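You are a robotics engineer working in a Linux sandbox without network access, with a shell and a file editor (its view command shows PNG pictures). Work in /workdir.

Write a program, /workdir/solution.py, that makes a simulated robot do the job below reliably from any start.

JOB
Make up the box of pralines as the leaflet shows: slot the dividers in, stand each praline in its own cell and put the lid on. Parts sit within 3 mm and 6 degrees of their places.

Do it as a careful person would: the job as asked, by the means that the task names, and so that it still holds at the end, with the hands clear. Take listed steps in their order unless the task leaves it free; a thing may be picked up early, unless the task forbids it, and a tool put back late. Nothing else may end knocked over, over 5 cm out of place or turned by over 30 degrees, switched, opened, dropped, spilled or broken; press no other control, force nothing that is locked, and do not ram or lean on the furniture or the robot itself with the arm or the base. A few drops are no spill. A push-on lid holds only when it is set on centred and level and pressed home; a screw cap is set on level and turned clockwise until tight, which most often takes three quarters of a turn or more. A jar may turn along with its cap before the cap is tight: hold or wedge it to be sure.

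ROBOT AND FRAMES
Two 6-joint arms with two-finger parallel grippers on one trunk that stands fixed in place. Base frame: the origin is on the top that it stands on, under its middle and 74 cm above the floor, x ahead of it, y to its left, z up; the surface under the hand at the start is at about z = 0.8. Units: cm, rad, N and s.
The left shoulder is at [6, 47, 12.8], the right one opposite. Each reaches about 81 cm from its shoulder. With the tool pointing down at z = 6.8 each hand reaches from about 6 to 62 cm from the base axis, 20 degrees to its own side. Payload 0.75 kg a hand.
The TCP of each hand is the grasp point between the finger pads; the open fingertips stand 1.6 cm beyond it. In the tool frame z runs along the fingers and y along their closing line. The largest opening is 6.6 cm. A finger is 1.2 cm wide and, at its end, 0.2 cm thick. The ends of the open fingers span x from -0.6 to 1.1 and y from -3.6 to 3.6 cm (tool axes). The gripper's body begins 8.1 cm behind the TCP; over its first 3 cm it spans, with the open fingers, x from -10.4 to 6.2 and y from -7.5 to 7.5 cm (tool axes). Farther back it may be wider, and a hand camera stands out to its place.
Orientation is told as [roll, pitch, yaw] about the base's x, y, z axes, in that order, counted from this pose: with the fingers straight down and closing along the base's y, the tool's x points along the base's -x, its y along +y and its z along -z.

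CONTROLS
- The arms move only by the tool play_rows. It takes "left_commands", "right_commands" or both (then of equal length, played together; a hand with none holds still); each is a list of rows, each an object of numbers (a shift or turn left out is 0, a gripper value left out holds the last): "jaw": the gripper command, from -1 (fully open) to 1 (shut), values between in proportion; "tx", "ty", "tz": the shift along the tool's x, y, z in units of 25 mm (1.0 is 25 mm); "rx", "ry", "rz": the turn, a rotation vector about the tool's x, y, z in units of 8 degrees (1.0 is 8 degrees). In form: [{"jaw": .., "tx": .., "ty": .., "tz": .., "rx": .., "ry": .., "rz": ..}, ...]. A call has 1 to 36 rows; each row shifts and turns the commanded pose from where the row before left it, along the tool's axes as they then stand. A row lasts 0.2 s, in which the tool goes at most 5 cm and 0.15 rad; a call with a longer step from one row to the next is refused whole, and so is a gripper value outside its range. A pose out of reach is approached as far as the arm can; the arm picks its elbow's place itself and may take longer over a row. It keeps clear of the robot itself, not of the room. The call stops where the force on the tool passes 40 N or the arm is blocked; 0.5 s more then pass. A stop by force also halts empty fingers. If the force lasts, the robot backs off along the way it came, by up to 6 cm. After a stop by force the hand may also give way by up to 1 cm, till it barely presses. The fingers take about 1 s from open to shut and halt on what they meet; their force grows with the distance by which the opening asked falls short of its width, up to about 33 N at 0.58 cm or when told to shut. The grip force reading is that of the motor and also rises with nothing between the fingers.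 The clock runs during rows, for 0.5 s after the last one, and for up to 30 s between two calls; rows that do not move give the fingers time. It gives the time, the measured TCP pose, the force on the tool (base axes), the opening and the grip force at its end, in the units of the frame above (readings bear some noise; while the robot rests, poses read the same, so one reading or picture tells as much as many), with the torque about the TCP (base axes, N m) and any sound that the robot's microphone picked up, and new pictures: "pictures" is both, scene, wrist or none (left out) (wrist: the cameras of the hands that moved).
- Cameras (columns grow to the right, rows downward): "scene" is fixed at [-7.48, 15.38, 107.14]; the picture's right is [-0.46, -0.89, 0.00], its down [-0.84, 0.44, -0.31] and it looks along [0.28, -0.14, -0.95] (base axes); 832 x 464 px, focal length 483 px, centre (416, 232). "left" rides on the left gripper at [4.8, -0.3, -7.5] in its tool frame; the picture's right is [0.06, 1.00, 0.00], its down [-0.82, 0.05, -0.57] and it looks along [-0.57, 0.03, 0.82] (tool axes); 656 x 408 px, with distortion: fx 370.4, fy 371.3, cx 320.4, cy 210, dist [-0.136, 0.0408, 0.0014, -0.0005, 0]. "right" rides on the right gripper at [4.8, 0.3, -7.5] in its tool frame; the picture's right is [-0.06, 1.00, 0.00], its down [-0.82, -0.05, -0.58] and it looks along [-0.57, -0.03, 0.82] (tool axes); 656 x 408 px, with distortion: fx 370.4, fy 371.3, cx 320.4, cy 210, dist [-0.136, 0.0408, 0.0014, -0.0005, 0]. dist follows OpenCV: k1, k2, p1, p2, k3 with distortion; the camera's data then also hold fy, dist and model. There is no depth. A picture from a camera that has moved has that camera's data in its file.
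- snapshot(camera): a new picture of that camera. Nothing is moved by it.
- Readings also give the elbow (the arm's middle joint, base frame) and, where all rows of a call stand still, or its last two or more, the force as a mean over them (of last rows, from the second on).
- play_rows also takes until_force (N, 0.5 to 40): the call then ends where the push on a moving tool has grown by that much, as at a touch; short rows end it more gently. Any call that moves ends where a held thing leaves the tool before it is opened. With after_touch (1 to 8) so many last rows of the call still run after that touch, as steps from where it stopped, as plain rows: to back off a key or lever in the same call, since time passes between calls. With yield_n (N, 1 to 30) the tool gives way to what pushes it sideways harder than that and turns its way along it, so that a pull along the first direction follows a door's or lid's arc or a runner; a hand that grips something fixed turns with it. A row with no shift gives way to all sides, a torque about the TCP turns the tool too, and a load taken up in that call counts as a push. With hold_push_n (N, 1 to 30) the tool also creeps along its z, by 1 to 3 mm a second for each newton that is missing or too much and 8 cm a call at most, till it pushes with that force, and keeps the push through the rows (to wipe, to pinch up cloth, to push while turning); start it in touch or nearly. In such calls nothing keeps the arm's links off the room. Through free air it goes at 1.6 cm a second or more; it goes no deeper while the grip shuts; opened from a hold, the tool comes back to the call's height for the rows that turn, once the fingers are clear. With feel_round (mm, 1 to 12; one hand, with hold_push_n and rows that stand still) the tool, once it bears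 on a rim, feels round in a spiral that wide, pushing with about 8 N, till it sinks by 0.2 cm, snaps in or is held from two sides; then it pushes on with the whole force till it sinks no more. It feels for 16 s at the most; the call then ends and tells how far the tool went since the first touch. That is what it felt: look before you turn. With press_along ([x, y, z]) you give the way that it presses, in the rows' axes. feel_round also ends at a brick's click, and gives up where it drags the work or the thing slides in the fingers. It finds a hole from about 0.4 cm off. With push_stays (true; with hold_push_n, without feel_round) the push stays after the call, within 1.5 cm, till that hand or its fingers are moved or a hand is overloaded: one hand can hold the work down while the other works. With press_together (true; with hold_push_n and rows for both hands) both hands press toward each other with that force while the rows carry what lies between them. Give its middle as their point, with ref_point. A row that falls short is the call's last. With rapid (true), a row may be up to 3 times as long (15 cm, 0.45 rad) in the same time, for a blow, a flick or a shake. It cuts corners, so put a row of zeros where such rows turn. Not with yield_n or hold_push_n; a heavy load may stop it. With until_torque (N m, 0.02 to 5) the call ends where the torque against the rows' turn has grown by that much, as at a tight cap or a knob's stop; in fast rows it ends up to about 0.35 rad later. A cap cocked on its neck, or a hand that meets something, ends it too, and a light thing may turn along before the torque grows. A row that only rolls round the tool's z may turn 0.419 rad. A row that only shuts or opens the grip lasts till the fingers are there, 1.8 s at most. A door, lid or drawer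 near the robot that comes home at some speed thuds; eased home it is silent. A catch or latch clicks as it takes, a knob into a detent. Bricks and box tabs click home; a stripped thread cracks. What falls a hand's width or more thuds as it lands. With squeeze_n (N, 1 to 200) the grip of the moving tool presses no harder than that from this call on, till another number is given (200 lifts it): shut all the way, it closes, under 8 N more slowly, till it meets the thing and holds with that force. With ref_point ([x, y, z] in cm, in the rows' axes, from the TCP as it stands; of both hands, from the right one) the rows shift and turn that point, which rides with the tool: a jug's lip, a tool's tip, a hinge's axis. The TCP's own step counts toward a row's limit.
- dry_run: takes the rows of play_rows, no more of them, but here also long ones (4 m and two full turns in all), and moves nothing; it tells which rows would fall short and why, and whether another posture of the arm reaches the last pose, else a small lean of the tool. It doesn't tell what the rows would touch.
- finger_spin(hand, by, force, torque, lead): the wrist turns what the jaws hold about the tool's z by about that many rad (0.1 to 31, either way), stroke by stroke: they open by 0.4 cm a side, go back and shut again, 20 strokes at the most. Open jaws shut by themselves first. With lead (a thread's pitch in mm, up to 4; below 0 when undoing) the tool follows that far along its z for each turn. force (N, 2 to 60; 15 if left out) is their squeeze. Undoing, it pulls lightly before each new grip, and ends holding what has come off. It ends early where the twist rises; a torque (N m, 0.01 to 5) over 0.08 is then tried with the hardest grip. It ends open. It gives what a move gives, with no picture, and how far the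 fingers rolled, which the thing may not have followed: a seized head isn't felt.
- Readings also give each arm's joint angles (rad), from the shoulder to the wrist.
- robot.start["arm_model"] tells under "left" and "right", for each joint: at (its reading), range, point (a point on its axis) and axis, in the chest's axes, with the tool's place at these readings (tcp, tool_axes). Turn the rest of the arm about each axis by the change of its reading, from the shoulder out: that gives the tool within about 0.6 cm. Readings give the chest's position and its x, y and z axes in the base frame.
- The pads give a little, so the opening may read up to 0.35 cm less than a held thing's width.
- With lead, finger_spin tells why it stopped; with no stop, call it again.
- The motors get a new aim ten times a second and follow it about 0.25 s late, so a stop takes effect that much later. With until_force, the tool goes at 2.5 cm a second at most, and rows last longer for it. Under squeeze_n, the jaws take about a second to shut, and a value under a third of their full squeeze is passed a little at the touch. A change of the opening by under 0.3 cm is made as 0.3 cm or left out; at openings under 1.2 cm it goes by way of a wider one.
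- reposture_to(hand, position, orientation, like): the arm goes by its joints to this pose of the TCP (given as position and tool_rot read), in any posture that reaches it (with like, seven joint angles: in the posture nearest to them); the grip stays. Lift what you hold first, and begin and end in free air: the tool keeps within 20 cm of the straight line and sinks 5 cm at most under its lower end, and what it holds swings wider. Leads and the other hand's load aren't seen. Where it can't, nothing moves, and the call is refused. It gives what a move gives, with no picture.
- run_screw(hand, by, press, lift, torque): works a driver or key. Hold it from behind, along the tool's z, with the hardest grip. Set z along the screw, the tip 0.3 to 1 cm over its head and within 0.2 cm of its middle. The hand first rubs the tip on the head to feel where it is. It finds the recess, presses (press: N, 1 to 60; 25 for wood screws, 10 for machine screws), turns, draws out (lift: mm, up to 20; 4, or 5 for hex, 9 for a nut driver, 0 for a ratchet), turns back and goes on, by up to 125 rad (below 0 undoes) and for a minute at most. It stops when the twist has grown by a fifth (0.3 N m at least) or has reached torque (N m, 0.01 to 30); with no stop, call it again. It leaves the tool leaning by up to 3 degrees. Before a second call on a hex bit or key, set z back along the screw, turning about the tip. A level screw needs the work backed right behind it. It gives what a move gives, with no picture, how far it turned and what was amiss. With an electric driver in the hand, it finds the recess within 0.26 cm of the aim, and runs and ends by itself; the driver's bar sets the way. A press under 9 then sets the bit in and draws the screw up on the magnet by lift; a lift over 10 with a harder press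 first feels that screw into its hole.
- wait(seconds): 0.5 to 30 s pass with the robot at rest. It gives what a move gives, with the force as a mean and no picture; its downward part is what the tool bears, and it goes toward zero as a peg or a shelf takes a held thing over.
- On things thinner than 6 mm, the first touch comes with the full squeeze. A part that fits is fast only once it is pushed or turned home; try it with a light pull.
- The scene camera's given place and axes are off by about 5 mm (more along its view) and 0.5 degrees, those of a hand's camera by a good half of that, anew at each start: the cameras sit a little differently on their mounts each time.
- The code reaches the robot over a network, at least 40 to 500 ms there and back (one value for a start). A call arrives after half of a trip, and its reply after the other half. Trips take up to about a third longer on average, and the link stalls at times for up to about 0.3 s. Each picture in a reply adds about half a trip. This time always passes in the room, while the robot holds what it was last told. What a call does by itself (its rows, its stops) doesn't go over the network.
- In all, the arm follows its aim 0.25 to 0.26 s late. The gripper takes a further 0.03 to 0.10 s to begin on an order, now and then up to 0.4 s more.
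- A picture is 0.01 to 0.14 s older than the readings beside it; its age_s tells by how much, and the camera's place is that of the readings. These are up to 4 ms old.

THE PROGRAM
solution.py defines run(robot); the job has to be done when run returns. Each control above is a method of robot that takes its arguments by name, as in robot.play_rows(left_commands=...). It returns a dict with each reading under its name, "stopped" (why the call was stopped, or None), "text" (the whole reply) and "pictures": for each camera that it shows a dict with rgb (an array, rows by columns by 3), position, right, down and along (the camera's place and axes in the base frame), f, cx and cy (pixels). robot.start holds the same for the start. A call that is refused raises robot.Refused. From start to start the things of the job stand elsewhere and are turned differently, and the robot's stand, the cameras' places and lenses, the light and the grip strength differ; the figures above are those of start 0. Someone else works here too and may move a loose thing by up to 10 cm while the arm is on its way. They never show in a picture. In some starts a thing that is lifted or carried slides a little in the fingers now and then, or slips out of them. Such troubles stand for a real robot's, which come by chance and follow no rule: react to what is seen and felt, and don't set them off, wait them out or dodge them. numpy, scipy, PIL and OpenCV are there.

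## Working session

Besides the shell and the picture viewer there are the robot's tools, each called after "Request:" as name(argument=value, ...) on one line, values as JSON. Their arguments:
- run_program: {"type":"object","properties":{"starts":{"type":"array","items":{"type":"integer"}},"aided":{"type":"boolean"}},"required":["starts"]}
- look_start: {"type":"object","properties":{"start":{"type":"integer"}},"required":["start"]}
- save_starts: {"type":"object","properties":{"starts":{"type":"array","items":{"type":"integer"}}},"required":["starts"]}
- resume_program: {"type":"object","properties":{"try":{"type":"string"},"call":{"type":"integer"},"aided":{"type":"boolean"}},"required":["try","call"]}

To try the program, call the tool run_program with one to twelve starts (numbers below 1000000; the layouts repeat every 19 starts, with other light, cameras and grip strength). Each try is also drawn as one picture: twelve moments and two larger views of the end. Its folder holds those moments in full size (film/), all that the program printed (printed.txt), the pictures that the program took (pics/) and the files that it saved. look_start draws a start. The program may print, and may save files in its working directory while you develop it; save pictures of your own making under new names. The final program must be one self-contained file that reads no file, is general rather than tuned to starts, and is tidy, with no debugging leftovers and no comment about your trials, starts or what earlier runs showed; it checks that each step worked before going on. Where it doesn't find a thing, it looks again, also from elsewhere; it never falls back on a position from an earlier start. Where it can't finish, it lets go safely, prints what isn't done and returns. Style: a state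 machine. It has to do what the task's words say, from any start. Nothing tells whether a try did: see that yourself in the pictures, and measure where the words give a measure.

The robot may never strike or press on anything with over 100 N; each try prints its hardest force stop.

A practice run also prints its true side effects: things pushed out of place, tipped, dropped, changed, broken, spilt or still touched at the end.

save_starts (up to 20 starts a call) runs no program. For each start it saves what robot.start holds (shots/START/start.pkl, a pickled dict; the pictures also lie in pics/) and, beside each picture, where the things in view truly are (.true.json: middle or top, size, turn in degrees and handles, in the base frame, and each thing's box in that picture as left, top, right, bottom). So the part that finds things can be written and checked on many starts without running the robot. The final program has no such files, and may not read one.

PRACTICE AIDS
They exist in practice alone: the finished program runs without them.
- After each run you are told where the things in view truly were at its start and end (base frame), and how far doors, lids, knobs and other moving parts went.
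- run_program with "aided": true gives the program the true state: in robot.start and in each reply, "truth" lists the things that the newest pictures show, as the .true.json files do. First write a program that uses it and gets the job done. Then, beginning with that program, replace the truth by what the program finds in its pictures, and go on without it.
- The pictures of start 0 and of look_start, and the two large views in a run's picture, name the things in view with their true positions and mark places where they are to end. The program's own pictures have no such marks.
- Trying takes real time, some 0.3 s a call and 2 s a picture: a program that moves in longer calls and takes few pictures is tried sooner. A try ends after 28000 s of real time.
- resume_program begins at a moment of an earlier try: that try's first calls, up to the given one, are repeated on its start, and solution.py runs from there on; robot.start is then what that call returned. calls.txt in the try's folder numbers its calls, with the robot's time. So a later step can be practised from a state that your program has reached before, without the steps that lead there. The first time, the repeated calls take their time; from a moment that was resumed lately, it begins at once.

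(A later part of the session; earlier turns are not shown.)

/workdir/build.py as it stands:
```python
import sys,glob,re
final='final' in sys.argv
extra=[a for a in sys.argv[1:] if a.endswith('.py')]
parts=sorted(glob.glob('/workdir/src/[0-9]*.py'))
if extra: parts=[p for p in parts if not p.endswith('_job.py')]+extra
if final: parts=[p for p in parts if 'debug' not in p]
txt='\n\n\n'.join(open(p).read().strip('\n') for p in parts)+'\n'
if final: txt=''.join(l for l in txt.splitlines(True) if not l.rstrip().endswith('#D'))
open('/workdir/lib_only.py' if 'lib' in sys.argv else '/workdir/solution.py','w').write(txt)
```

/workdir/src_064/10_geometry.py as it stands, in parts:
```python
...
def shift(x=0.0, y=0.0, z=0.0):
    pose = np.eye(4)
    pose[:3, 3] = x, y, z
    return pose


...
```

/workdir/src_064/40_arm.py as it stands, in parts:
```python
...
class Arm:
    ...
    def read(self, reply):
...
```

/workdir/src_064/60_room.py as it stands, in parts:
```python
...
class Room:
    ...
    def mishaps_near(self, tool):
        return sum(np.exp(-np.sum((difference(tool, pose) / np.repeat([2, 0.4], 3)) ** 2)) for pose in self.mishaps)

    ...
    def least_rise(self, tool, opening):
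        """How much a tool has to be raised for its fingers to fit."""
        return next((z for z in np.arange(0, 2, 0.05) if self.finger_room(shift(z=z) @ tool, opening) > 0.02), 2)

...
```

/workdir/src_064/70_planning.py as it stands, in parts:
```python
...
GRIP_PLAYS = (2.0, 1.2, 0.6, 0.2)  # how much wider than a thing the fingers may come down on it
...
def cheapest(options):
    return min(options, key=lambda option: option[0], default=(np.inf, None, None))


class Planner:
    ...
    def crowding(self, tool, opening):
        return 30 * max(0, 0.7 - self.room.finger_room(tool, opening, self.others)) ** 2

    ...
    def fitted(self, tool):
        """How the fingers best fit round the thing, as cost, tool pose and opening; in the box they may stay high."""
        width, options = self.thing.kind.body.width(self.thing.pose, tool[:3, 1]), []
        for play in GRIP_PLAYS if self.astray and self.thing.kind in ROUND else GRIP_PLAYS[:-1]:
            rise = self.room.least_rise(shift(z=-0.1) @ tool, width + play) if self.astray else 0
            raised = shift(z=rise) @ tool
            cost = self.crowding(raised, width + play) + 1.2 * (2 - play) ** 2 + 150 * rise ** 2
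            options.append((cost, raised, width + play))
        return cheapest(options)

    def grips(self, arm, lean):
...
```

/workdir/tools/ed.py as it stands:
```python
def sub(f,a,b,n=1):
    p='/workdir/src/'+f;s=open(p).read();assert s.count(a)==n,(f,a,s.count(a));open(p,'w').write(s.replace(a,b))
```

View /workdir/v/pm.png

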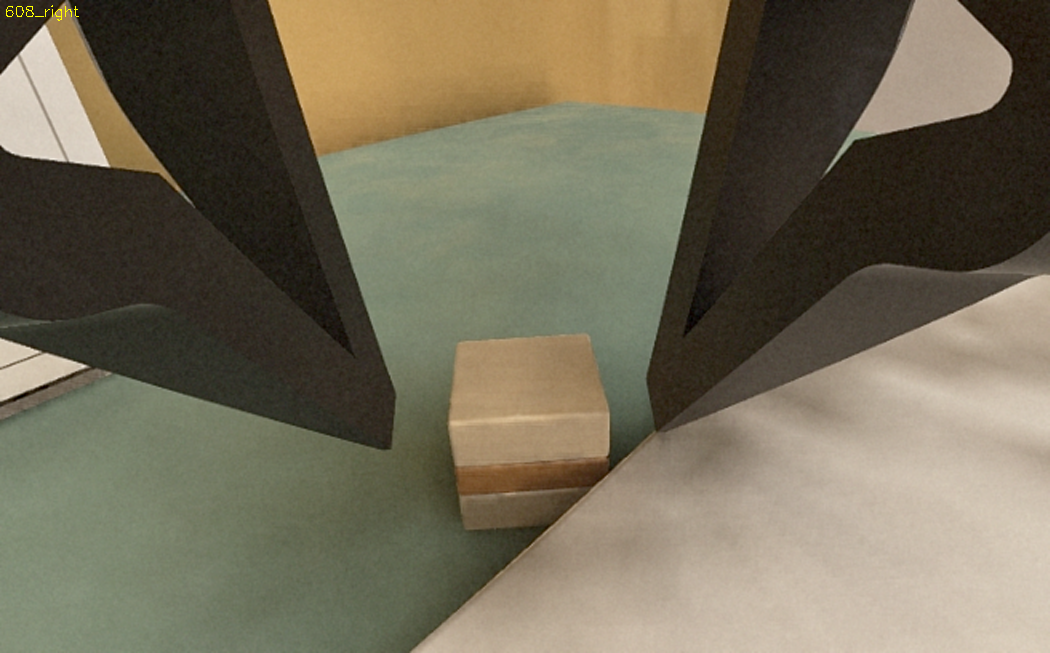

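```bash
cd /workdir && cat > /tmp/e.py <<'E'
exec(open('tools/ed.py').read())
sub('70_planning.py','''        """How the fingers best fit round the thing, as cost, tool pose and opening; in the box they may stay high."""
        width, options = self.thing.kind.body.width(self.thing.pose, tool[:3, 1]), []
        for play in GRIP_PLAYS if self.astray and self.thing.kind in ROUND else GRIP_PLAYS[:-1]:
            rise = self.room.least_rise(shift(z=-0.1) @ tool, width + play) if self.astray else 0
            raised = shift(z=rise) @ tool
            cost = self.crowding(raised, width + play) + 1.2 * (2 - play) ** 2 + 150 * rise ** 2
            options.append((cost, raised, width + play))
        return cheapest(options)
''','''        """How the fingers best fit round the thing, as cost, tool pose and opening.

        They stay above the walls of the box and, on a square praline, above the slab beside it.
        On the table a grip that has failed is tried higher and narrower.
        """
        kind, options = self.thing.kind, []
        width, lowered = kind.body.width(self.thing.pose, tool[:3, 1]), shift(z=-0.1 if self.astray else -0.2) @ tool
        failures = 0 if self.astray or kind is LID else min(self.room.mishaps_near(tool), 3)
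        for play in GRIP_PLAYS if self.astray and kind in ROUND else GRIP_PLAYS[:-1]:
            rise = self.room.least_rise(lowered, width + play) if self.astray or kind is LAYERED else 0
            raised = shift(z=max(rise, 0.17 * failures)) @ tool
            cost = self.crowding(raised, width + play) + 1.2 * (2 - play) ** 2 + 150 * rise ** 2 + 2 * failures * play
            options.append((cost, raised, width + play))
        return cheapest(options)
''')
E
python /tmp/e.py; cat src/15_debug.py; cat runs/064_start190002/printed.txt; awk 'NR>90 && NR<190' runs/064_start190002/calls.txt | awk '{printf "%s@%s%s ", $1,$2,($4=="snapshot"?"S":"")}'
```

```text
import pickle, time
np.set_printoptions(suppress=True, linewidth=200, precision=2)
LOG = []
LAGS = []
STATE = dict(tag="", truth=None, extra={})
def note(*a):
    with open("notes.txt", "a") as f: print(*[round(x, 2) if isinstance(x, float) else x for x in a], file=f)
def record(picture):
    a = picture.arm
    picture.index = len(LOG)
    LOG.append(dict(tag=STATE["tag"], cam=a.name if a else "scene", data={k: v for k, v in picture.data.items() if k != "rgb"},
                    sum=int(picture.data["rgb"].sum()), joints=picture.joints, opening=picture.opening, truth=STATE["truth"],
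                    errors=a.joint_errors.copy() if a else None, mount=a.mount.copy() if a else None, extra=dict(STATE["extra"])))
class Spy:
    def __init__(s, robot):
        s.robot = robot; s.start = robot.start; s.Refused = robot.Refused; s.calls = 0; s.clock = 0; STATE['spy'] = s
    def __getattr__(s, name):
        def call(**k):
            r = getattr(s.robot, name)(**k); s.calls += 1
            if r.get("truth"): STATE["truth"] = r["truth"]
            s.clock = r.get("clock", s.clock)
            return r
        return call
    def save(s):
        pickle.dump(({k: v for k, v in s.start.items() if k != "pictures"}, LOG), open("log.pkl", "wb")); pickle.dump(LAGS, open("lags.pkl", "wb"))
def mm(v): return np.asarray(v) * np.repeat([10, 57.3], 3)
def saving(run):
    def wrapped(robot):
        try: run(robot)
        finally:
            STATE["spy"].save(); note("calls", STATE["spy"].calls, "clock", STATE["spy"].clock)
    return wrapped
PEEK, DROPS, STOP_AT, MAX_CALLS, HARD = False, 0.12, 99, 2500, False
def hard_squeeze(job, arm):
    if HARD and not STATE.get("hard"):
        STATE["hard"] = f = {21: 200, 26: 16}.get(round(job.room.box[0, 3] / 5 - 0.2) * 5 + 1, 11)
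        arm.squeeze(f); arm.play([{}] * 5); note("  HARD", f, arm.opening, arm.grip_force); arm.squeeze(2.5)
def peek(arm, label):
    if PEEK and STATE["truth"] is not None:
        tag = STATE["tag"]; STATE["tag"] = f"peek {label} {tag}"; arm.look(); STATE["tag"] = tag
def peek_both(job, label):
    for arm in job.arms: peek(arm, label)
    if PEEK and STATE["truth"]: note("  TRUE", label, len(LOG) - 2, [{k: v for k, v in t.items() if k not in ("box", "size")} for t in STATE["truth"] if "divider" in str(t.get("name"))][:1] if isinstance(STATE["truth"], list) else str(STATE["truth"])[:600])
def test_drop(job, arm, rise, height, load):
    rng = STATE.setdefault("rng", np.random.default_rng(int(abs(job.robot.start["left_position"][0]) * 1000)))
    if not DROPS or not job.holds() or not job.plan.cell or rng.random() > (0.4 if len(load) else DROPS) or STATE.get("dropped", 0) >= 4 + bool(len(load)) or STATE.get("lid dropped"): return
    STATE["dropped"] = STATE.get("dropped", 0) + 1; STATE["lid dropped"] = bool(len(load))
    a, b = arm.pose, shift(z=rise) @ job.plan.goal @ job.grip
    share = rng.uniform(0.05, 0.95)
    polar = arm.chain.to_polar(a) * (1 - share) + share * arm.chain.to_polar(b); polar[2] = max(polar[2], height)
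    arm.travel(job.room.make_way(shift(*rng.uniform(-1.5, 1.5, 2)) @ arm.chain.from_polar(polar), load), height, 2.2, load)
    note("  TEST DROP", job.thing.kind.name, float(share), arm.pose[:3, 3])
    print("(dropped", job.thing.kind.name, ")"); arm.open_to(WIDEST)
def ends(job, divider, box, label):
    if not STATE.get("ends"): return
    now = job.locate(job.left.look(), "box", BoxShape(job.slotted))
    d = invert(now @ divider.in_box) @ job.left.pose @ invert(job.grip)
    note("  " + label, "near,far xyz", 10 * np.r_[apply(d, np.array([0, 8.2, 0])) - [0, 8.2, 0], apply(d, np.array([0, -8.2, 0])) + [0, 8.2, 0]], "box moved", mm(to_vector(invert(box) @ now))[[0, 1, 5]])
LOW = 0.15
def chance(job): return STATE.setdefault("rng", np.random.default_rng(int(abs(job.robot.start["left_position"][0]) * 1000)))
def low_slip(job, arm, low):
    rng, lid = chance(job), job.thing.kind is LID
    if not LOW or rng.random() > (0.8 if lid else LOW * (3 if job.thing.kind in (PISTACHIO, LAYERED) else 0.5)) or STATE.get("low", 0) >= 4 + lid or STATE.get("lid low"): return
    STATE["low"] = STATE.get("low", 0) + 1; STATE["lid low"] = lid
    z = rng.choice([0.2, 0.5, 1.0, 1.6, 2.4]); real = z > 0.6 or rng.random() < 0.3
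    arm.move(shift(z=z) @ low, speed=0.6, trust=0)
    note("  LOW SLIP", job.thing.kind.name, job.plan.cell, float(z), real); print("(injected", job.thing.kind.name, z, real, ")")
    if real: arm.open_to(arm.opening + (0.9 if lid else 0.4)); arm.squeeze(2.5)
    arm.taken_at = None; arm.command = arm.joints
    raise Setback("injected")
def divider_slip(job, arm):
    if not LOW or chance(job).random() > 0.2 or (arm.pose @ TIPS)[2, 3] > 2.9: return
    arm.open_to(1.3); arm.move(shift(z=2) @ arm.pose, speed=0.6); arm.squeeze(HARDEST); arm.taken_at = None
    raise Setback("injected divider")
Setback: the left arm was stopped: stopped in row 1 (left hand): the force on the tool passed its limit at 40 N (the readings are from after the stop); the commanded pose is now the measured one
Setback: the layered praline is not where it was
Setback: the layered praline is not where it was
Setback: the layered praline is not where it was
The box is made up.
91@187.9 92@190.1 93@190.2S 94@191.7 95@191.9S 96@194.3 97@198.1 98@199.2 99@202.8 100@203.1S 101@205.5 102@206.7 103@208.6 104@214.4 105@214.6S 106@215.0S 107@217.2 108@217.4S 109@219.9 110@222.9 111@225.2 112@227.4 113@228.5 114@228.7S 115@230.2 116@230.4S 117@232.8 118@233.7 119@239.9 120@240.1S 121@242.5 122@243.7 123@245.7 124@251.7 125@251.9S 126@252.3S 127@254.4 128@254.7S 129@257.2 130@260.1 131@262.9 132@265.6 133@267.8 134@268.0S 135@269.4 136@269.6S 137@271.9 138@273.1 139@279.3 140@279.5S 141@281.9 142@283.1 143@285.0 144@291.0 145@291.2S 146@291.6S 147@294.1 148@294.4S 149@296.9 150@299.8 151@302.4 152@304.5 153@304.7S 154@306.1 155@306.3S 156@308.7 157@313.6 158@317.4 159@317.6S 160@321.7 161@321.9S 162@328.4 163@328.6S 164@333.9 165@341.9 166@344.2 167@344.4S 168@346.9 169@349.9 170@352.2 171@354.1 172@357.5 173@357.8S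 174@360.6 175@363.6 176@365.5 177@366.9 178@369.7 179@371.0 180@373.7 181@373.9S 182@377.3 183@377.5S 184@383.3 185@383.5S 186@388.9 187@389.1S 188@393.5 189@393.8S 
```

```bash
cd /workdir && awk 'NR>48 && NR<118' runs/064_start190002/calls.txt | awk '{printf "%s@%s%s ", $1,$2,($4=="snapshot"?"S":"")}'; echo; cat solution.py
```

```text
49@96.6S 50@99.3 51@99.5S 52@104.1 53@104.4S 54@109.1 55@116.4 56@116.6S 57@121.0 58@121.2S 59@127.0 60@128.5 61@132.1 62@132.3S 63@134.8 64@137.7 65@138.8 66@140.8 67@144.5 68@144.8S 69@145.1S 70@147.7 71@150.6 72@153.5 73@156.1 74@158.2 75@158.4S 76@160.1 77@160.3S 78@162.7 79@163.8 80@167.4 81@167.6S 82@170.1 83@171.3 84@173.2 85@176.6 86@176.8S 87@177.2S 88@179.7 89@182.6 90@185.4 91@187.9 92@190.1 93@190.2S 94@191.7 95@191.9S 96@194.3 97@198.1 98@199.2 99@202.8 100@203.1S 101@205.5 102@206.7 103@208.6 104@214.4 105@214.6S 106@215.0S 107@217.2 108@217.4S 109@219.9 110@222.9 111@225.2 112@227.4 113@228.5 114@228.7S 115@230.2 116@230.4S 117@232.8 
def run(robot):
    s = robot.start
    print({k: s[k] for k in s if k.startswith("right") or k in ("stopped", "clock")})
    robot.snapshot(camera="right")
    robot.snapshot(camera="scene")
```

```bash
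cd /workdir && sed -i 's/^PEEK, DROPS, STOP_AT, MAX_CALLS, HARD = False, 0.12,/PEEK, DROPS, STOP_AT, MAX_CALLS, HARD = False, 0,/; s/^LOW = 0.15/LOW = 0/' src/15_debug.py && python build.py && python - <<'E'
import glob,os,json
d='runs/064_start190002/'
pics=sorted(glob.glob(d+'pics/*.png'))
calls=[l.split() for l in open(d+'calls.txt')]
snaps=[c for c in calls if c[3]=='snapshot']
print(len(pics),len(snaps))
pics=pics[len(pics)-len(snaps):]
m={c[0]:os.path.basename(p)[4] for c,p in zip(snaps,pics)}
last=0;out=[]
for c in calls:
    t=float(c[1]); out.append(f"[{c[0]}{m[c[0]].upper()}]" if c[0] in m else f"{t-last:.1f}"); last=t
print(' '.join(out))
E
```

```text
200 197
3.7 [2L] 1.6 [4L] 1.9 3.8 [7R] 1.7 [9R] 1.9 [11S] 5.1 [13R] 1.9 [15R] 3.2 [17R] 4.9 [19R] 3.4 [21R] 5.4 4.2 [24L] 3.5 [26L] 5.1 [28L] 3.5 [30L] 3.8 [32L] 2.8 [34L] 2.9 [36L] 3.1 [38L] 4.4 [40L] 4.7 5.7 [43R] 3.2 [45R] 2.8 [47R] 3.3 [49R] 2.7 [51R] 4.6 [53R] 4.7 7.3 [56L] 4.4 [58L] 5.8 1.5 3.6 [62L] 2.5 2.9 1.1 2.0 3.7 [68L] [69R] 2.6 2.9 2.9 2.6 2.1 [75R] 1.7 [77R] 2.4 1.1 3.6 [81L] 2.5 1.2 1.9 3.4 [86L] [87R] 2.5 2.9 2.8 2.5 2.2 [93R] 1.5 [95R] 2.4 3.8 1.1 3.6 [100L] 2.4 1.2 1.9 5.8 [105L] [106R] 2.2 [108L] 2.5 3.0 2.3 2.2 1.1 [114R] 1.5 [116R] 2.4 0.9 6.2 [120L] 2.4 1.2 2.0 6.0 [125L] [126R] 2.1 [128L] 2.5 2.9 2.8 2.7 2.2 [134R] 1.4 [136R] 2.3 1.2 6.2 [140L] 2.4 1.2 1.9 6.0 [145L] [146R] 2.5 [148L] 2.5 2.9 2.6 2.1 [153R] 1.4 [155R] 2.4 4.9 3.8 [159R] 4.1 [161R] 6.5 [163R] 5.3 8.0 2.3 [167R] 2.5 3.0 2.3 1.9 3.4 [173R] 2.8 3.0 1.9 1.4 2.8 1.3 2.7 [181R] 3.4 [183R] 5.8 [185R] 5.4 [187R] 4.4 [189R] 6.8 [191R] 3.5 4.4 [194R] 2.4 2.4 1.9 4.8 [199R] 2.7 2.9 2.9 3.0 1.7 1.4 2.8 1.3 2.3 [209R] 3.3 [211R] 5.0 [213R] 6.5 1.1 4.3 [217L] 2.5 2.9 2.9 2.2 1.1 2.8 1.5 4.1 [226L] 4.2 [228L] 6.6 [230L] 9.2 2.5 [233R] 4.1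 [235R] 6.5 [237R] 4.5 6.7 [240R] 2.5 2.9 2.5 1.9 6.4 [246R] 2.7 2.9 3.0 1.7 1.5 2.7 5.6 3.9 [255L] 4.3 [257L] 6.6 [259L] 3.6 4.6 [262L] 2.5 2.9 1.6 1.4 2.8 1.3 2.2 [270L] 4.2 [272L] 6.5 [274L] 7.8 [276L] 3.7 [278L] 5.3 [280L] 5.8 2.8 [283L] 2.4 3.0 2.9 2.1 4.8 [289L] 2.7 2.9 2.9 3.0 1.7 1.4 2.8 1.3 2.4 [299L] 4.2 [301L] 6.5 [303L] 5.9 1.3 4.0 [307R] 4.5 [309R] 6.8 [311R] 4.1 4.2 [314R] 2.5 2.3 2.0 3.7 [319R] 2.5 2.9 3.0 1.7 1.4 2.8 1.3 2.3 [328R] 4.1 [330R] 6.5 [332R] 5.0 [334R] 4.4 [336R] 6.9 [338R] 3.6 4.2 [341R] 2.5 3.0 1.9 4.9 [346R] 2.5 1.8 1.4 2.8 1.3 2.3 [353R] 4.2 [355R] 6.5 [357R] 6.7 5.5 [360L] 3.7 [362L] 3.7 [364L] 4.5 4.6 [367L] 2.4 2.9 2.4 1.9 6.2 [373L] 2.5 2.9 1.7 1.7 2.7 1.3 2.4 [381L] 4.2 [383L] 6.6 [385L] 6.5 [387L] 8.1 1.1 [390L] 6.9 [392L] 4.3 8.0 3.7 [396L] 2.5 2.9 3.0 3.2 1.9 5.4 [403L] 2.4 2.0 1.1 2.8 1.6 5.0 [410L] 4.5 [412L] 3.9 [414L] 3.4 2.8 [417L] 2.4 2.9 1.9 4.7 [422L] 2.5 3.0 1.7 1.1 2.7 1.3 1.9 [430L] 4.1 [432L] 6.5 [434L] 7.7 [436L] 3.2 [438L] 4.8 [440L] 4.7 3.4 [443L] 2.4 3.0 2.1 1.9 4.0 [449L] 2.7 2.9 1.8 1.4 2.7 1.4 2.8 [457L] 4.1 [459L] 6.6 [461L] 9.2 4.8 [464R] 4.5 [466R] 7.0 [468R] 3.7 5.9 [471R] 2.5 2.3 2.0 5.5 [476R] 2.7 2.9 1.7 1.0 2.7 1.5 2.8 [484R] 3.3 [486R] 5.1 [488R] 5.2 [490R] 4.5 [492R] 7.1 [494R] 3.8 6.7 [497R] 2.5 2.9 2.2 1.9 6.4 [503R] 2.7 2.9 2.9 3.0 2.9 1.7 1.0 2.7 1.4 2.3 [514R] 3.4 [516R] 5.8 [518R] 6.3 2.8 4.7 [522L] 2.5 2.9 2.9 1.8 1.1 2.8 1.5 2.6 [531L] 4.1 [533L] 6.6 [535L] 8.8 2.6 [538R] 4.2 [540R] 6.4 [542R] 5.1 [544R] 3.0 [546R] 4.5 [548R] 6.9 [550R] 5.3 [552R] 7.4 [554R] 4.4 [556R] 6.9 [558R] 5.3 [560R] 7.7 4.2 [563L] 3.7 [565L] 5.2 [567L] 3.5 4.4 [570L] 2.5 2.3 1.9 3.7 [575L] 2.7 3.0 2.9 1.8 0.9 2.7 1.6 4.3 [584L] 4.1 [586L] 6.5 [588L] 4.6 [590L] 3.6 [592L] 5.6 [594L] 12.7 [596L] 4.2 [598L] 6.5 [600L] 7.3 [602L]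 4.1 [604L] 6.6 [606L] 5.3 [608L] 3.5 [610L] 5.4 [612L] 5.0 4.0 [615L] 2.4 2.4 1.9 7.1 [620L] 2.5 3.0 3.3 1.1 2.7 1.4 3.3 [628L] 3.5 [630L] 5.5 [632L] 7.6 1.5
```

```bash
cd /workdir && cat > tools/probe.py <<'E'
def run(robot):
    s = robot.start
    print({k: s[k] for k in s if k.startswith("left") or k in ("stopped", "clock")})
    robot.snapshot(camera="left")
    robot.snapshot(camera="scene")
E
cp tools/probe.py solution.py
```

```text
(no output)
```

Request:
resume_program(try="064_start190002", call=400)

```text
start 190002: the program ran to its end; ended at 946 s after 2 calls; force stops 0; side effects: praline sweet7 is still touched; picture: runs/066_start190002/film.png
truly, at the start (base frame, cm): long divider middle [20.9, 36.0, 1.7], turned -90.0 degrees; long divider middle [23.7, 36.0, 1.7], turned -90.0 degrees; short divider middle [26.5, 36.0, 1.7], turned -90.0 degrees; short divider middle [29.3, 36.0, 1.7], turned -90.0 degrees; short divider middle [32.1, 36.0, 1.7], turned -90.0 degrees; dark praline middle [49.1, 1.4, 1.2], turned -140.0 degrees; dark praline middle [42.7, -35.0, 1.2], turned 162.0 degrees; dark praline middle [43.4, -9.4, 1.2], turned 29.0 degrees; dark praline middle [35.5, -26.6, 2.6], turned 141.0 degrees; cherry praline middle [35.4, -14.7, 2.7], turned 142.0 degrees; cherry praline middle [19.2, -9.7, 1.3], turned -171.0 degrees; cherry praline middle [12.3, -5.3, 1.3], turned 55.0 degrees; cherry praline middle [12.5, -17.6, 1.3], turned -17.0 degrees; pistachio praline middle [32.0, -6.8, 2.6], turned 147.0 degrees; pistachio praline middle [18.9, -21.5, 1.2], turned 102.0 degrees; layered praline middle [43.9, -2.4, 1.2], turned 8.0 degrees
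truly, at the end (base frame, cm): long divider middle [29.0, 10.1, 2.1], turned -90.0 degrees; short divider middle [31.0, 6.1, 2.1], turned 0.0 degrees; short divider middle [31.0, 10.1, 2.1], turned 0.0 degrees; short divider middle [31.0, 14.1, 2.1], turned 0.0 degrees; dark praline middle [27.1, 16.0, 2.4], turned -157.0 degrees; dark praline middle [35.1, 4.1, 2.4], turned 73.0 degrees; cherry praline middle [12.3, -5.3, 1.3], turned 55.0 degrees; pistachio praline middle [32.0, -6.8, 2.6], turned 147.0 degrees; pistachio praline middle [18.9, -21.5, 1.2], turned 102.0 degrees; layered praline middle [43.9, -2.4, 1.2], turned 8.0 degrees; layered praline middle [31.9, -37.8, 1.2], turned 93.0 degrees; clear box lid middle [45.0, 46.3, 2.7], turned -104.0 degrees; blue praline box middle [31.0, 10.1, 1.9], turned -90.0 degrees
{'stopped': None, 'clock': 944.9, 'left_position': [12.58, -5.85, 1.4], 'left_tool_rot': [0.014, 0.021, -0.099], 'left_wrist_force': [-0.3, -0.4, 3.2], 'left_mean force': [0.08, 0.0, 2.78], 'left_torque': [0.01, -0.01, -0.01], 'left_opening': 2.55, 'left_grip_force': 4.5, 'left_joint angles': [1.44, 0.763, 0.0, 1.115, 0.017, 1.283, 1.335], 'left_elbow': [9.19, 22.19, 30.4], "left joints allow a turn about the tool's z of": [4.363, -1.571]}
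```

```bash
cd /workdir && python build.py && grep -c "#D" solution.py
```

```text
68
```

Request:
run_program(starts=[190001,190002])

```text
start 190001: the program ran to its end; ended at 1658 s after 699 calls; force stops 0; side effects: none; picture: runs/067_start190001/film.png
truly, at the start (base frame, cm): long divider middle [10.9, 26.0, 1.7], turned -90.0 degrees; long divider middle [13.7, 26.0, 1.7], turned -90.0 degrees; short divider middle [16.5, 26.0, 1.7], turned -90.0 degrees; short divider middle [19.3, 26.0, 1.7], turned -90.0 degrees; short divider middle [22.1, 26.0, 1.7], turned -90.0 degrees; dark praline middle [36.3, -1.3, 1.2], turned -9.0 degrees; dark praline middle [6.1, -9.8, 1.2], turned 120.0 degrees; dark praline middle [24.8, -22.0, 2.6], turned 162.0 degrees; dark praline middle [35.2, -40.3, 1.2], turned -82.0 degrees; cherry praline middle [17.0, -34.1, 2.7], turned -167.0 degrees; cherry praline middle [39.0, -7.0, 1.3], turned -176.0 degrees; cherry praline middle [9.2, -28.2, 1.3], turned -84.0 degrees; cherry praline middle [33.6, -17.7, 1.3], turned 120.0 degrees; pistachio praline middle [39.1, -23.4, 1.2], turned 131.0 degrees; pistachio praline middle [6.8, -16.7, 1.2], turned 10.0 degrees; layered praline middle [32.8, -26.5, 1.2], turned 45.0 degrees
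truly, at the end (base frame, cm): long divider middle [23.0, 0.0, 2.1], turned -90.0 degrees; long divider middle [19.0, 0.0, 2.1], turned -90.0 degrees; short divider middle [21.0, -4.0, 2.1], turned 0.0 degrees; short divider middle [21.0, 0.0, 2.1], turned 0.0 degrees; short divider middle [21.1, 4.0, 2.1], turned 0.0 degrees; dark praline middle [17.0, 6.0, 2.4], turned 0.0 degrees; dark praline middle [21.0, -2.1, 2.4], turned -150.0 degrees; dark praline middle [25.0, -6.1, 2.4], turned 145.0 degrees; dark praline middle [21.0, 2.0, 2.4], turned -58.0 degrees; cherry praline middle [16.8, -6.0, 2.5], turned 180.0 degrees; cherry praline middle [21.0, 5.9, 2.5], turned -125.0 degrees; cherry praline middle [20.9, -6.2, 2.5], turned 153.0 degrees; cherry praline middle [25.2, 6.0, 2.5], turned 149.0 degrees; pistachio praline middle [25.2, -2.0, 2.4], turned 147.0 degrees; pistachio praline middle [17.0, 2.0, 2.4], turned 113.0 degrees; layered praline middle [25.0, 2.0, 2.4], turned 90.0 degrees
Setback: the cherry praline is not where it was
The box is made up.

start 190002: the program ran to its end; ended at 1486 s after 628 calls; force stops 0; side effects: none; picture: runs/067_start190002/film.png
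truly, at the start (base frame, cm): long divider middle [20.9, 36.0, 1.7], turned -90.0 degrees; long divider middle [23.7, 36.0, 1.7], turned -90.0 degrees; short divider middle [26.5, 36.0, 1.7], turned -90.0 degrees; short divider middle [29.3, 36.0, 1.7], turned -90.0 degrees; short divider middle [32.1, 36.0, 1.7], turned -90.0 degrees; dark praline middle [49.1, 1.4, 1.2], turned -140.0 degrees; dark praline middle [42.7, -35.0, 1.2], turned 162.0 degrees; dark praline middle [43.4, -9.4, 1.2], turned 29.0 degrees; dark praline middle [35.5, -26.6, 2.6], turned 141.0 degrees; cherry praline middle [35.4, -14.7, 2.7], turned 142.0 degrees; cherry praline middle [19.2, -9.7, 1.3], turned -171.0 degrees; cherry praline middle [12.3, -5.3, 1.3], turned 55.0 degrees; cherry praline middle [12.5, -17.6, 1.3], turned -17.0 degrees; pistachio praline middle [32.0, -6.8, 2.6], turned 147.0 degrees; pistachio praline middle [18.9, -21.5, 1.2], turned 102.0 degrees; layered praline middle [43.9, -2.4, 1.2], turned 8.0 degrees
truly, at the end (base frame, cm): long divider middle [32.9, 9.9, 2.1], turned -90.0 degrees; long divider middle [28.9, 9.9, 2.1], turned -90.0 degrees; short divider middle [30.9, 6.0, 2.1], turned 0.0 degrees; short divider middle [30.9, 9.9, 2.1], turned 0.0 degrees; short divider middle [30.9, 14.0, 2.1], turned 0.0 degrees; dark praline middle [27.0, 16.0, 2.4], turned -152.0 degrees; dark praline middle [31.1, 8.1, 2.4], turned -169.0 degrees; dark praline middle [30.9, 12.0, 2.4], turned 87.0 degrees; dark praline middle [35.0, 3.9, 2.4], turned 157.0 degrees; cherry praline middle [26.9, 3.8, 2.5], turned 144.0 degrees; cherry praline middle [31.0, 4.0, 2.5], turned -128.0 degrees; cherry praline middle [30.9, 16.0, 2.5], turned 5.0 degrees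; cherry praline middle [35.0, 16.0, 2.5], turned -2.0 degrees; pistachio praline middle [27.0, 11.9, 2.4], turned 129.0 degrees; pistachio praline middle [35.0, 8.0, 2.4], turned 143.0 degrees; layered praline middle [34.9, 11.9, 2.4], turned 0.0 degrees
The box is made up.
```

```bash
cd /workdir && grep -n -A22 "plan right.*" runs/067_start190001/notes.txt | grep -v STATE | tail -n 70 | cut -c1-170 | head -n 52; echo; grep -h "  down" runs/067_*/notes.txt | cut -c1-90
```

```text
333-  down 0.1 [0.81 0.46 0.43] [0.8, 3.3, 4.8]
337-  locate box 134 0.9 170 [ 0.28 -0.71 -1.67]
338-  locate box 135 0.85 150 [-0.31 -0.26 -1.38]
339-  locate box 136 0.86 155 [ 1.22 -1.19 -2.41]
340-  CELL pistachio praline (4.0, -2.0) 136 10.78 [ 1.54 -0.15  1.85  0.    0.    0.  ] [10.78 10.83  0.35]
343-  confirm 137 [('pi', 6.8, array([  6.21, -17.33,   1.22]), 179)]
344-  expected [  5.95 -16.8    1.13]
346:  plan right 73.14 None [ 42.5  -42.     1.53] open 4.79 [101.71] [array([-35.47,   6.17,  80.12]), array([ 33.52, -25.3 ,  52.95])]
348-  before 140 7.8 [ 0.85 -0.01  0.22 -0.    0.    0.  ]
349-  approach 1 [ 0.53 -0.74  0.85 -0.21 -0.02  0.27]
350-  grip 2.73 4.1 tips 0.72
353-  held 141 3.74 2.73 [ 0.14  0.15 -0.81 -0.02  0.01 -0.  ]
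354-  approach 1 [-0.96 -1.1  -0.03 -0.12 -0.21  0.31]
355-  down 0.1 [0.75 0.86 0.61] [1.8, -0.8, 4.6]
359-  confirm 142 [('pi', 7.2, array([ 42.26, -42.43,   1.7 ]), 90)]
360-  expected [ 42.5  -42.     1.53]
362:  plan right 27.49 None [ 42.5  -42.     1.43] open 4.77 [17.99] [array([-24.05,  17.94,  53.28]), array([ 33.52, -25.3 ,  52.95])]
364-  before 145 6.13 [ 2.04  0.16  0.13 -0.    0.    0.01]
365-  approach 1 [ 0.47 -0.07 -0.82 -0.1   0.3  -0.02]
366-  grip 2.73 3.6 tips 1.25
369-  held 146 3.92 2.73 [-0.08 -0.04 -0.33  0.   -0.    0.  ]
370-  approach 1 [-0.08  0.27 -0.51  0.29 -0.06  0.12]
371-  down 0.1 [ 0.38 -0.13  0.54] [1.0, 1.1, 5.7]
375-  confirm 147 [('pi', 10.1, array([ 42.57, -42.07,   1.35]), 0)]
376-  expected [ 42.5  -42.     1.43]
378:  plan right 0.96 (-4.0, 2.0) [16.58  1.76  2.33] open 4.77 [0.01] [array([ 0.  , -0.  ,  6.02]), array([ 0.  ,  0.  , 11.17])]
380-  before 150 10.29 [ 0.17  0.1  -0.05  0.01 -0.   -0.  ]
381-  approach 3 [-0.07 -0.85 -0.27  0.11  0.18 -0.  ]
382-  grip 2.73 3.6 tips 1.48
385-  held 151 9.02 2.73 [ 0.03 -0.    0.25  0.   -0.    0.  ]
386-  locate box 151 0.83 128 [-0.28 -1.76 -2.02]
387-  approach 3 [-0.38 -0.33  0.04 -0.01  0.04  0.13]
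388-  down 0.1 [-0.08 -0.5   0.38] [1.4, 2.5, 4.4]
392-  locate box 152 0.82 131 [-0.28 -1.39 -1.48]
393-  locate box 153 0.9 185 [-1.05 -1.16 -1.78]
394-  locate box 154 0.87 155 [ 0.5  -0.83 -1.71]
395-  CELL pistachio praline (-4.0, 2.0) 154 10.7 [ 0.24 -0.15  1.85  0.    0.    0.  ] [10.7  10.8   0.39]
398-  confirm 155 [('la', 9.8, array([ 31.39, -27.36,   1.31]), 0)]
399-  expected [ 31.8  -26.81   1.2 ]
401:  plan right 12.2 (-4.0, -2.0) [16.51 -2.24  2.34] open 4.34 [0.] [array([-0. , -0. ,  5.9]), array([ 0.02,  0.04, 12.14])]
403-  before 158 8.96 [ 0.19 -0.03 -0.03  0.03 -0.03  0.04]
404-  approach 1 [-0.46 -0.53 -0.14 -0.09  0.07  0.07]
405-  grip 2.29 4.0 tips 1.5
408-  held 159 4.21 2.29 [-0.29 -0.87  2.89 -0.01 -0.01  0.  ]
409-  locate box 159 0.82 131 [-0.37 -0.46 -2.15]
410-  approach 2 [ 0.65 -0.07  0.22  0.02  0.01 -0.03]
411-  down 0.1 [-0.62  1.37  2.31] [0.7, 1.2, 5.9]
415-  locate box 160 0.77 117 [-0.02  0.13 -1.81]
416-  locate box 161 0.85 159 [-0.74 -0.26 -1.75]
417-  locate box 162 0.84 153 [ 1.07 -0.04 -1.93]
418-  CELL layered praline (-4.0, -2.0) 162 11.28 [-0.24  3.36  1.    0.    0.    0.02] [11.28 11.66  0.88]
420-  locate box 163 0.86 173 [-0.27 -0.19  0.22]

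  down 0.15 [-0.6   0.07 -0.06] [2.0, 1.6, 4.9]
  down 0.4 [-0.39 -0.06 -0.18] [1.5, 2.1, 2.7]
  down 0.6 [ 0.09  0.97 -0.72] [-0.2, 3.4, 2.8]
  down 0.3 [-0.86  0.59  0.6 ] [1.3, 2.0, 4.2]
  down 0.5 [-0.05 -0.95 -1.24] [0.1, -0.9, 3.9]
  down 0.1 [-0.23  0.   -0.83] [3.0, -0.6, 2.0]
  down 0.4 [-0.29  0.58 -1.01] [0.4, 3.6, 4.1]
  down 0.25 [-0.4  -0.81 -0.26] [-0.1, -3.3, 3.5]
  down 0.1 [1.03 0.42 0.72] [0.8, 4.5, 4.6]
  down 0.1 [0.81 0.46 0.43] [0.8, 3.3, 4.8]
  down 0.1 [0.75 0.86 0.61] [1.8, -0.8, 4.6]
  down 0.1 [ 0.38 -0.13  0.54] [1.0, 1.1, 5.7]
  down 0.1 [-0.08 -0.5   0.38] [1.4, 2.5, 4.4]
  down 0.1 [-0.62  1.37  2.31] [0.7, 1.2, 5.9]
  down 0.1 [-0.18  0.64  4.39] [-6.1, -12.9, 6.7]
  down 0.15 [ 0.81 -0.73 -0.06] [0.0, 0.5, 4.4]
  down 0.65 [0.88 1.04 0.31] [-0.1, 0.0, 5.2]
  down 0.1 [ 0.54 -0.02  0.76] [0.1, 1.0, 4.0]
  down 0.35 [-0.03  0.52  0.36] [-1.2, 0.1, 3.7]
  down 0.55 [ 0.34  0.25 -4.2 ] [0.5, -1.3, 2.7]
  down 0.3 [ 0.16 -0.45 -0.09] [-1.1, -1.8, 4.0]
  down 0.1 [ 0.64  0.86 -0.06] [1.4, 2.5, 3.6]
  down 0.1 [-0.66  0.83 -0.13] [1.1, 0.8, 4.1]
  down 0.2 [ 0.83  1.55 -0.71] [2.7, -1.9, 5.4]
  down 0.25 [ 0.19 -0.48 -0.16] [1.2, -2.9, 3.4]
  down 0.1 [ 0.46 -0.26  1.25] [1.5, -1.0, 4.9]
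  down 0.1 [-0.11  0.09  0.16] [-0.7, -0.7, 3.1]
  down 0.1 [-0.07  1.12  0.11] [1.2, 3.4, 4.1]
  down 0.1 [-0.22 -0.02  0.48] [1.1, -1.1, 3.9]
```

```bash
cd /workdir && sed -n 419,500p runs/067_start190001/notes.txt | grep -v "STATE\|locate" | cut -c1-170; echo; grep -v "STATE\|locate" runs/067_start190002/notes.txt | grep -A12 "confirm.*'la'" | cut -c1-170 | tail -n 40
```

```text
  approach 3 [-0.43  0.65 -0.09 -0.08 -0.04 -0.09]
  centre left 0.5 2.32 2.8
  CELL layered praline (-4.0, -2.0) 166 11.31 [-0.19  2.68  2.36  0.    0.    0.26] [11.31 10.21  0.76]
  approach 5 [-0.09 -0.48 -0.6  -0.02 -0.08 -0.08]
  centre left 0.5 2.29 4.6
  CELL layered praline (-4.0, -2.0) 170 9.85 [-0.2   2.45  2.31  0.    0.    0.06] [ 9.85 10.25  0.9 ]
  approach 3 [-0.38  0.32  0.42  0.26  0.11 -0.01]
  centre left 0.5 2.29 3.7
  CELL layered praline (-4.0, -2.0) 174 11.84 [-0.35 -0.63  2.17  0.    0.    0.33] [11.84 12.64  1.16]
  confirm 175 [('la', 10.6, array([  1.29, -23.63,   1.08]), 0), ('la', 10.6, array([  1.29, -23.63,   1.08]), 0)]
  expected [  1.01 -22.73   1.14]
  plan right 14.37 (4.0, 2.0) [24.58  1.61  2.34] open 4.34 [0.] [array([-17.82,   2.52,  81.95]), array([ 16.84,   6.29, -69.39])]
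  before 178 10.85 [ 0.62 -0.21  0.3  -0.    0.01  0.15]
  approach 2 [-0.65 -0.39  0.    0.23  0.03  0.06]
  grip 2.32 2.5 tips 1.18
  held 179 4.72 2.32 [-0.24 -0.01  0.7  -0.   -0.06  0.  ]
  approach 1 [ 0.53 -0.48 -0.52  0.11  0.3  -0.22]
  down 0.1 [-0.18  0.64  4.39] [-6.1, -12.9, 6.7]
  CELL layered praline (4.0, 2.0) 182 10.12 [-0.92 -2.92  2.51  0.    0.    0.09] [10.12 10.13  0.35]
  approach 5 [-0.16  0.08 -0.   -0.07  0.05  0.1 ]
  centre left 0.5 2.29 3.7
  CELL layered praline (4.0, 2.0) 186 9.91 [-0.96  1.87  3.06  0.    0.   -0.16] [ 9.91 10.11  0.63]
  approach 2 [ 0.15 -0.28  0.21  0.03 -0.16  0.03]
  centre left 0.5 2.29 3.2
  CELL layered praline (4.0, 2.0) 190 10.03 [-0.97  1.32  3.09  0.    0.   -0.26] [10.03 10.42  0.86]
  confirm 191 [('da', 4.6, array([24.38, -6.29,  2.46]), 0), ('la', 2.4, array([13.27,  4.45,  0.94]), 15), ('da', 5.6, array([20.54, -2.29,  2.45]), 0)]
  AUDIT dark praline (4.0, -6.0) 191 4.69 [-0.65  0.94  1.16  0.    0.    0.  ] [4.69 5.69 3.84]
  AUDIT dark praline (0.0, -2.0) 191 5.65 [ 0.24 -0.08  0.63  0.    0.    0.  ] [5.65 6.83 2.98]
  AUDIT dark praline (-4.0, 6.0) 191 6.41 [-0.26  0.26 -0.01  0.    0.    0.  ] [6.41 7.28 2.83]
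  AUDIT dark praline (0.0, 2.0) 191 6.16 [-0.01  0.63  0.8   0.    0.    0.  ] [6.16 7.09 2.78]
  AUDIT cherry praline (0.0, -6.0) 191 3.31 [-0.1  -1.56 -0.24  0.    0.    0.  ] [  3.31   3.39 178.99]
  AUDIT cherry praline (-4.0, -6.0) 191 3.43 [-0.78  0.34  0.28  0.    0.    0.  ] [ 3.43  3.7  39.27]
  AUDIT cherry praline (0.0, 6.0) 191 4.63 [-0.23 -0.48  0.35  0.    0.    0.  ] [4.63 4.72 1.36]
  AUDIT cherry praline (4.0, 6.0) 191 4.77 [1.79 0.38 0.3  0.   0.   0.  ] [4.77 4.79 0.61]

  approach 1 [-0.55  0.46 -0.26  0.25  0.18  0.17]
  down 0.65 [0.88 1.04 0.31] [-0.1, 0.0, 5.2]
  CELL dark praline (-4.0, 6.0) 70 6.64 [1.23 0.43 0.48 0.   0.   0.  ] [6.64 7.27 2.51]
  confirm 71 [('la', 10.1, array([43.63, -2.73,  1.22]), 0), ('da', 10.2, array([43.17, -9.65,  1.2 ]), 0), ('da', 7.9, array([43.17, -9.64,  1.09]), 0)]
  expected [42.27 -8.47  2.54]
  plan right 9.19 None [18.5  -3.    1.14] open 3.99 [0.04] [array([ -0.  ,  -0.  , -14.29]), array([ -0.  ,  -0.  , -14.07])]
  before 74 10.31 [ 0.13 -0.15 -0.1  -0.01  0.03 -0.  ]
  approach 2 [-0.18  0.21 -2.7  -0.03  0.25  0.01]
  grip 2.72 4.4 tips 1.16
  held 75 4.98 2.72 [ 0.32  0.51 -1.54 -0.03  0.01 -0.  ]
  approach 2 [-0.26  1.08 -0.55  0.06 -0.    0.08]
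  down 0.1 [ 0.54 -0.02  0.76] [0.1, 1.0, 4.0]
  confirm 76 [('da', 10.1, array([18.82, -3.05,  1.11]), 0)]
  expected [18.5  -3.    1.14]
  plan left 0.33 (0.0, 2.0) [30.65 12.12  2.33] open 4.79 [0.02] [array([-0., -0.,  3.]), array([ 0.  , -0.  , 10.07])]
  before 79 10.59 [ 0.28 -0.31 -0.01  0.02  0.01 -0.  ]
--
  confirm 149 [('la', 12.1, array([ 31.22, -37.96,   1.23]), 0)]
  expected [ 31.48 -37.66   1.18]
  plan right 1.86 (-4.0, -2.0) [26.67  8.09  2.34] open 4.34 [0.] [array([ 8.62, -2.6 , 73.24]), array([ 3.27, -8.41, 20.94])]
  before 152 9.39 [-0.3   0.34 -0.16  0.03 -0.    0.08]
  approach 1 [-0.38 -0.04 -0.4  -0.06  0.29 -0.02]
  grip 2.23 1.9 tips 1.27
  held 153 4.89 2.28 [-0.06 -0.05 -0.93  0.05  0.   -0.  ]
  approach 3 [-0.64  0.17 -0.57  0.22 -0.01  0.18]
  down 0.1 [-0.07  1.12  0.11] [1.2, 3.4, 4.1]
  CELL layered praline (-4.0, -2.0) 156 8.8 [-0.9   0.64  1.87  0.    0.   -0.23] [8.8  9.13 0.94]
  confirm 157 [('la', 9.9, array([44.08, -2.37,  1.37]), 0)]
  expected [43.63 -2.73  1.22]
  plan left 3.44 (4.0, 2.0) [34.65 12.14  2.34] open 4.34 [0.] [array([ -8.89, -15.65, -29.6 ]), array([-11.38, -13.83, -39.25])]
  before 160 7.41 [ 0.24  0.46  0.15 -0.05 -0.    0.12]
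  approach 1 [-0.07  0.95 -1.84  0.15 -0.14  0.04]
  grip 2.25 2.8 tips 1.29
  held 161 6.06 2.24 [ 0.15 -0.18 -0.81 -0.03 -0.   -0.  ]
  approach 1 [ 0.48 -0.48 -0.77 -0.22  0.29 -0.2 ]
  down 0.1 [-0.22 -0.02  0.48] [1.1, -1.1, 3.9]
  CELL layered praline (4.0, 2.0) 164 9.39 [-0.94 -0.67  1.73  0.    0.   -0.25] [9.39 9.89 1.01]
  confirm 165 []
  AUDIT dark praline (4.0, -6.0) 165 3.61 [0.11 0.87 1.46 0.   0.   0.  ] [3.61 4.07 8.09]
  AUDIT dark praline (-4.0, 6.0) 165 6.08 [ 1.04  0.45 -0.17  0.    0.    0.  ] [6.08 6.96 3.23]
```

```bash
cd /workdir && cp tools/probe.py solution.py
```

```text
(no output)
```

Request:
resume_program(try="064_start190002", call=377)

```text
start 190002: the program ran to its end; ended at 877 s after 2 calls; force stops 0; side effects: praline long0 is still touched; picture: runs/068_start190002/film.png
truly, at the start (base frame, cm): long divider middle [20.9, 36.0, 1.7], turned -90.0 degrees; long divider middle [23.7, 36.0, 1.7], turned -90.0 degrees; short divider middle [26.5, 36.0, 1.7], turned -90.0 degrees; short divider middle [29.3, 36.0, 1.7], turned -90.0 degrees; short divider middle [32.1, 36.0, 1.7], turned -90.0 degrees; dark praline middle [49.1, 1.4, 1.2], turned -140.0 degrees; dark praline middle [42.7, -35.0, 1.2], turned 162.0 degrees; dark praline middle [43.4, -9.4, 1.2], turned 29.0 degrees; dark praline middle [35.5, -26.6, 2.6], turned 141.0 degrees; cherry praline middle [35.4, -14.7, 2.7], turned 142.0 degrees; cherry praline middle [19.2, -9.7, 1.3], turned -171.0 degrees; cherry praline middle [12.3, -5.3, 1.3], turned 55.0 degrees; cherry praline middle [12.5, -17.6, 1.3], turned -17.0 degrees; pistachio praline middle [32.0, -6.8, 2.6], turned 147.0 degrees; pistachio praline middle [18.9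, -21.5, 1.2], turned 102.0 degrees; layered praline middle [43.9, -2.4, 1.2], turned 8.0 degrees
truly, at the end (base frame, cm): long divider middle [33.0, 10.0, 2.1], turned -90.0 degrees; long divider middle [29.0, 10.0, 2.1], turned -90.0 degrees; short divider middle [31.0, 6.1, 2.1], turned 0.0 degrees; short divider middle [31.0, 10.1, 2.1], turned 0.0 degrees; short divider middle [31.0, 14.0, 2.1], turned 0.0 degrees; dark praline middle [27.1, 15.9, 2.4], turned -157.0 degrees; dark praline middle [31.2, 12.1, 2.4], turned -168.0 degrees; dark praline middle [35.1, 4.0, 2.4], turned 73.0 degrees; dark praline middle [31.2, 8.0, 2.4], turned 151.0 degrees; cherry praline middle [27.1, 4.0, 2.5], turned 144.0 degrees; cherry praline middle [35.1, 16.0, 2.5], turned 144.0 degrees; cherry praline middle [12.3, -5.3, 1.3], turned 55.0 degrees; cherry praline middle [31.0, 4.0, 2.5], turned -48.0 degrees; pistachio praline middle [32.0, -6.8, 2.6], turned 147.0 degrees; pistachio praline middle [18.9, -21.5, 1.2], turned 102.0 degrees; layered praline middle [43.9, -2.4, 1.2], turned 8.0 degrees
{'stopped': None, 'clock': 876.0, 'left_position': [34.85, 15.44, 4.06], 'left_tool_rot': [0.087, -0.321, -0.902], 'left_wrist_force': [1.3, -2.0, 4.9], 'left_mean force': [1.61, -1.83, 4.69], 'left_torque': [0.2, 0.27, 0.09], 'left_opening': 2.95, 'left_grip_force': 0.1, 'left_joint angles': [0.866, 0.218, 0.0, 1.991, -0.133, 0.614, 0.073], 'left_elbow': [13.99, 37.59, 40.8], "left joints allow a turn about the tool's z of": [3.142, -2.967]}
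```

Request:
resume_program(try="064_start190002", call=406)

```text
start 190002: the program ran to its end; ended at 959 s after 2 calls; force stops 0; side effects: none; picture: runs/069_start190002/film.png
truly, at the start (base frame, cm): long divider middle [20.9, 36.0, 1.7], turned -90.0 degrees; long divider middle [23.7, 36.0, 1.7], turned -90.0 degrees; short divider middle [26.5, 36.0, 1.7], turned -90.0 degrees; short divider middle [29.3, 36.0, 1.7], turned -90.0 degrees; short divider middle [32.1, 36.0, 1.7], turned -90.0 degrees; dark praline middle [49.1, 1.4, 1.2], turned -140.0 degrees; dark praline middle [42.7, -35.0, 1.2], turned 162.0 degrees; dark praline middle [43.4, -9.4, 1.2], turned 29.0 degrees; dark praline middle [35.5, -26.6, 2.6], turned 141.0 degrees; cherry praline middle [35.4, -14.7, 2.7], turned 142.0 degrees; cherry praline middle [19.2, -9.7, 1.3], turned -171.0 degrees; cherry praline middle [12.3, -5.3, 1.3], turned 55.0 degrees; cherry praline middle [12.5, -17.6, 1.3], turned -17.0 degrees; pistachio praline middle [32.0, -6.8, 2.6], turned 147.0 degrees; pistachio praline middle [18.9, -21.5, 1.2], turned 102.0 degrees; layered praline middle [43.9, -2.4, 1.2], turned 8.0 degrees
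truly, at the end (base frame, cm): long divider middle [33.0, 10.1, 2.1], turned -90.0 degrees; long divider middle [29.0, 10.1, 2.1], turned -90.0 degrees; short divider middle [31.0, 6.1, 2.1], turned 0.0 degrees; short divider middle [31.0, 10.1, 2.1], turned 0.0 degrees; short divider middle [31.0, 14.1, 2.1], turned 0.0 degrees; dark praline middle [31.2, 12.1, 2.4], turned -168.0 degrees; dark praline middle [35.1, 4.1, 2.4], turned 73.0 degrees; dark praline middle [31.2, 8.0, 2.4], turned 151.0 degrees; cherry praline middle [27.1, 4.1, 2.5], turned 145.0 degrees; cherry praline middle [35.0, 16.1, 2.5], turned 144.0 degrees; cherry praline middle [10.8, 15.4, 1.3], turned -2.0 degrees; cherry praline middle [31.0, 4.1, 2.5], turned -48.0 degrees; pistachio praline middle [32.0, -6.8, 2.6], turned 147.0 degrees; pistachio praline middle [18.9, -21.5, 1.2], turned 102.0 degrees; layered praline middle [43.9, -2.4, 1.2], turned 8.0 degrees; layered praline middle [31.9, -37.8, 1.2], turned 93.0 degrees
{'stopped': None, 'clock': 958.0, 'left_position': [11.45, 14.4, 2.22], 'left_tool_rot': [0.065, 0.182, -1.129], 'left_wrist_force': [-0.5, 2.5, 2.1], 'left_mean force': [0.2, 0.72, 2.85], 'left_torque': [-0.32, -0.03, -0.02], 'left_opening': 3.75, 'left_grip_force': 0.1, 'left_joint angles': [1.414, 0.253, 0.0, 1.983, -0.014, 1.098, 0.284], 'left_elbow': [8.09, 33.89, 40.3], "left joints allow a turn about the tool's z of": [3.316, -2.793]}
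```

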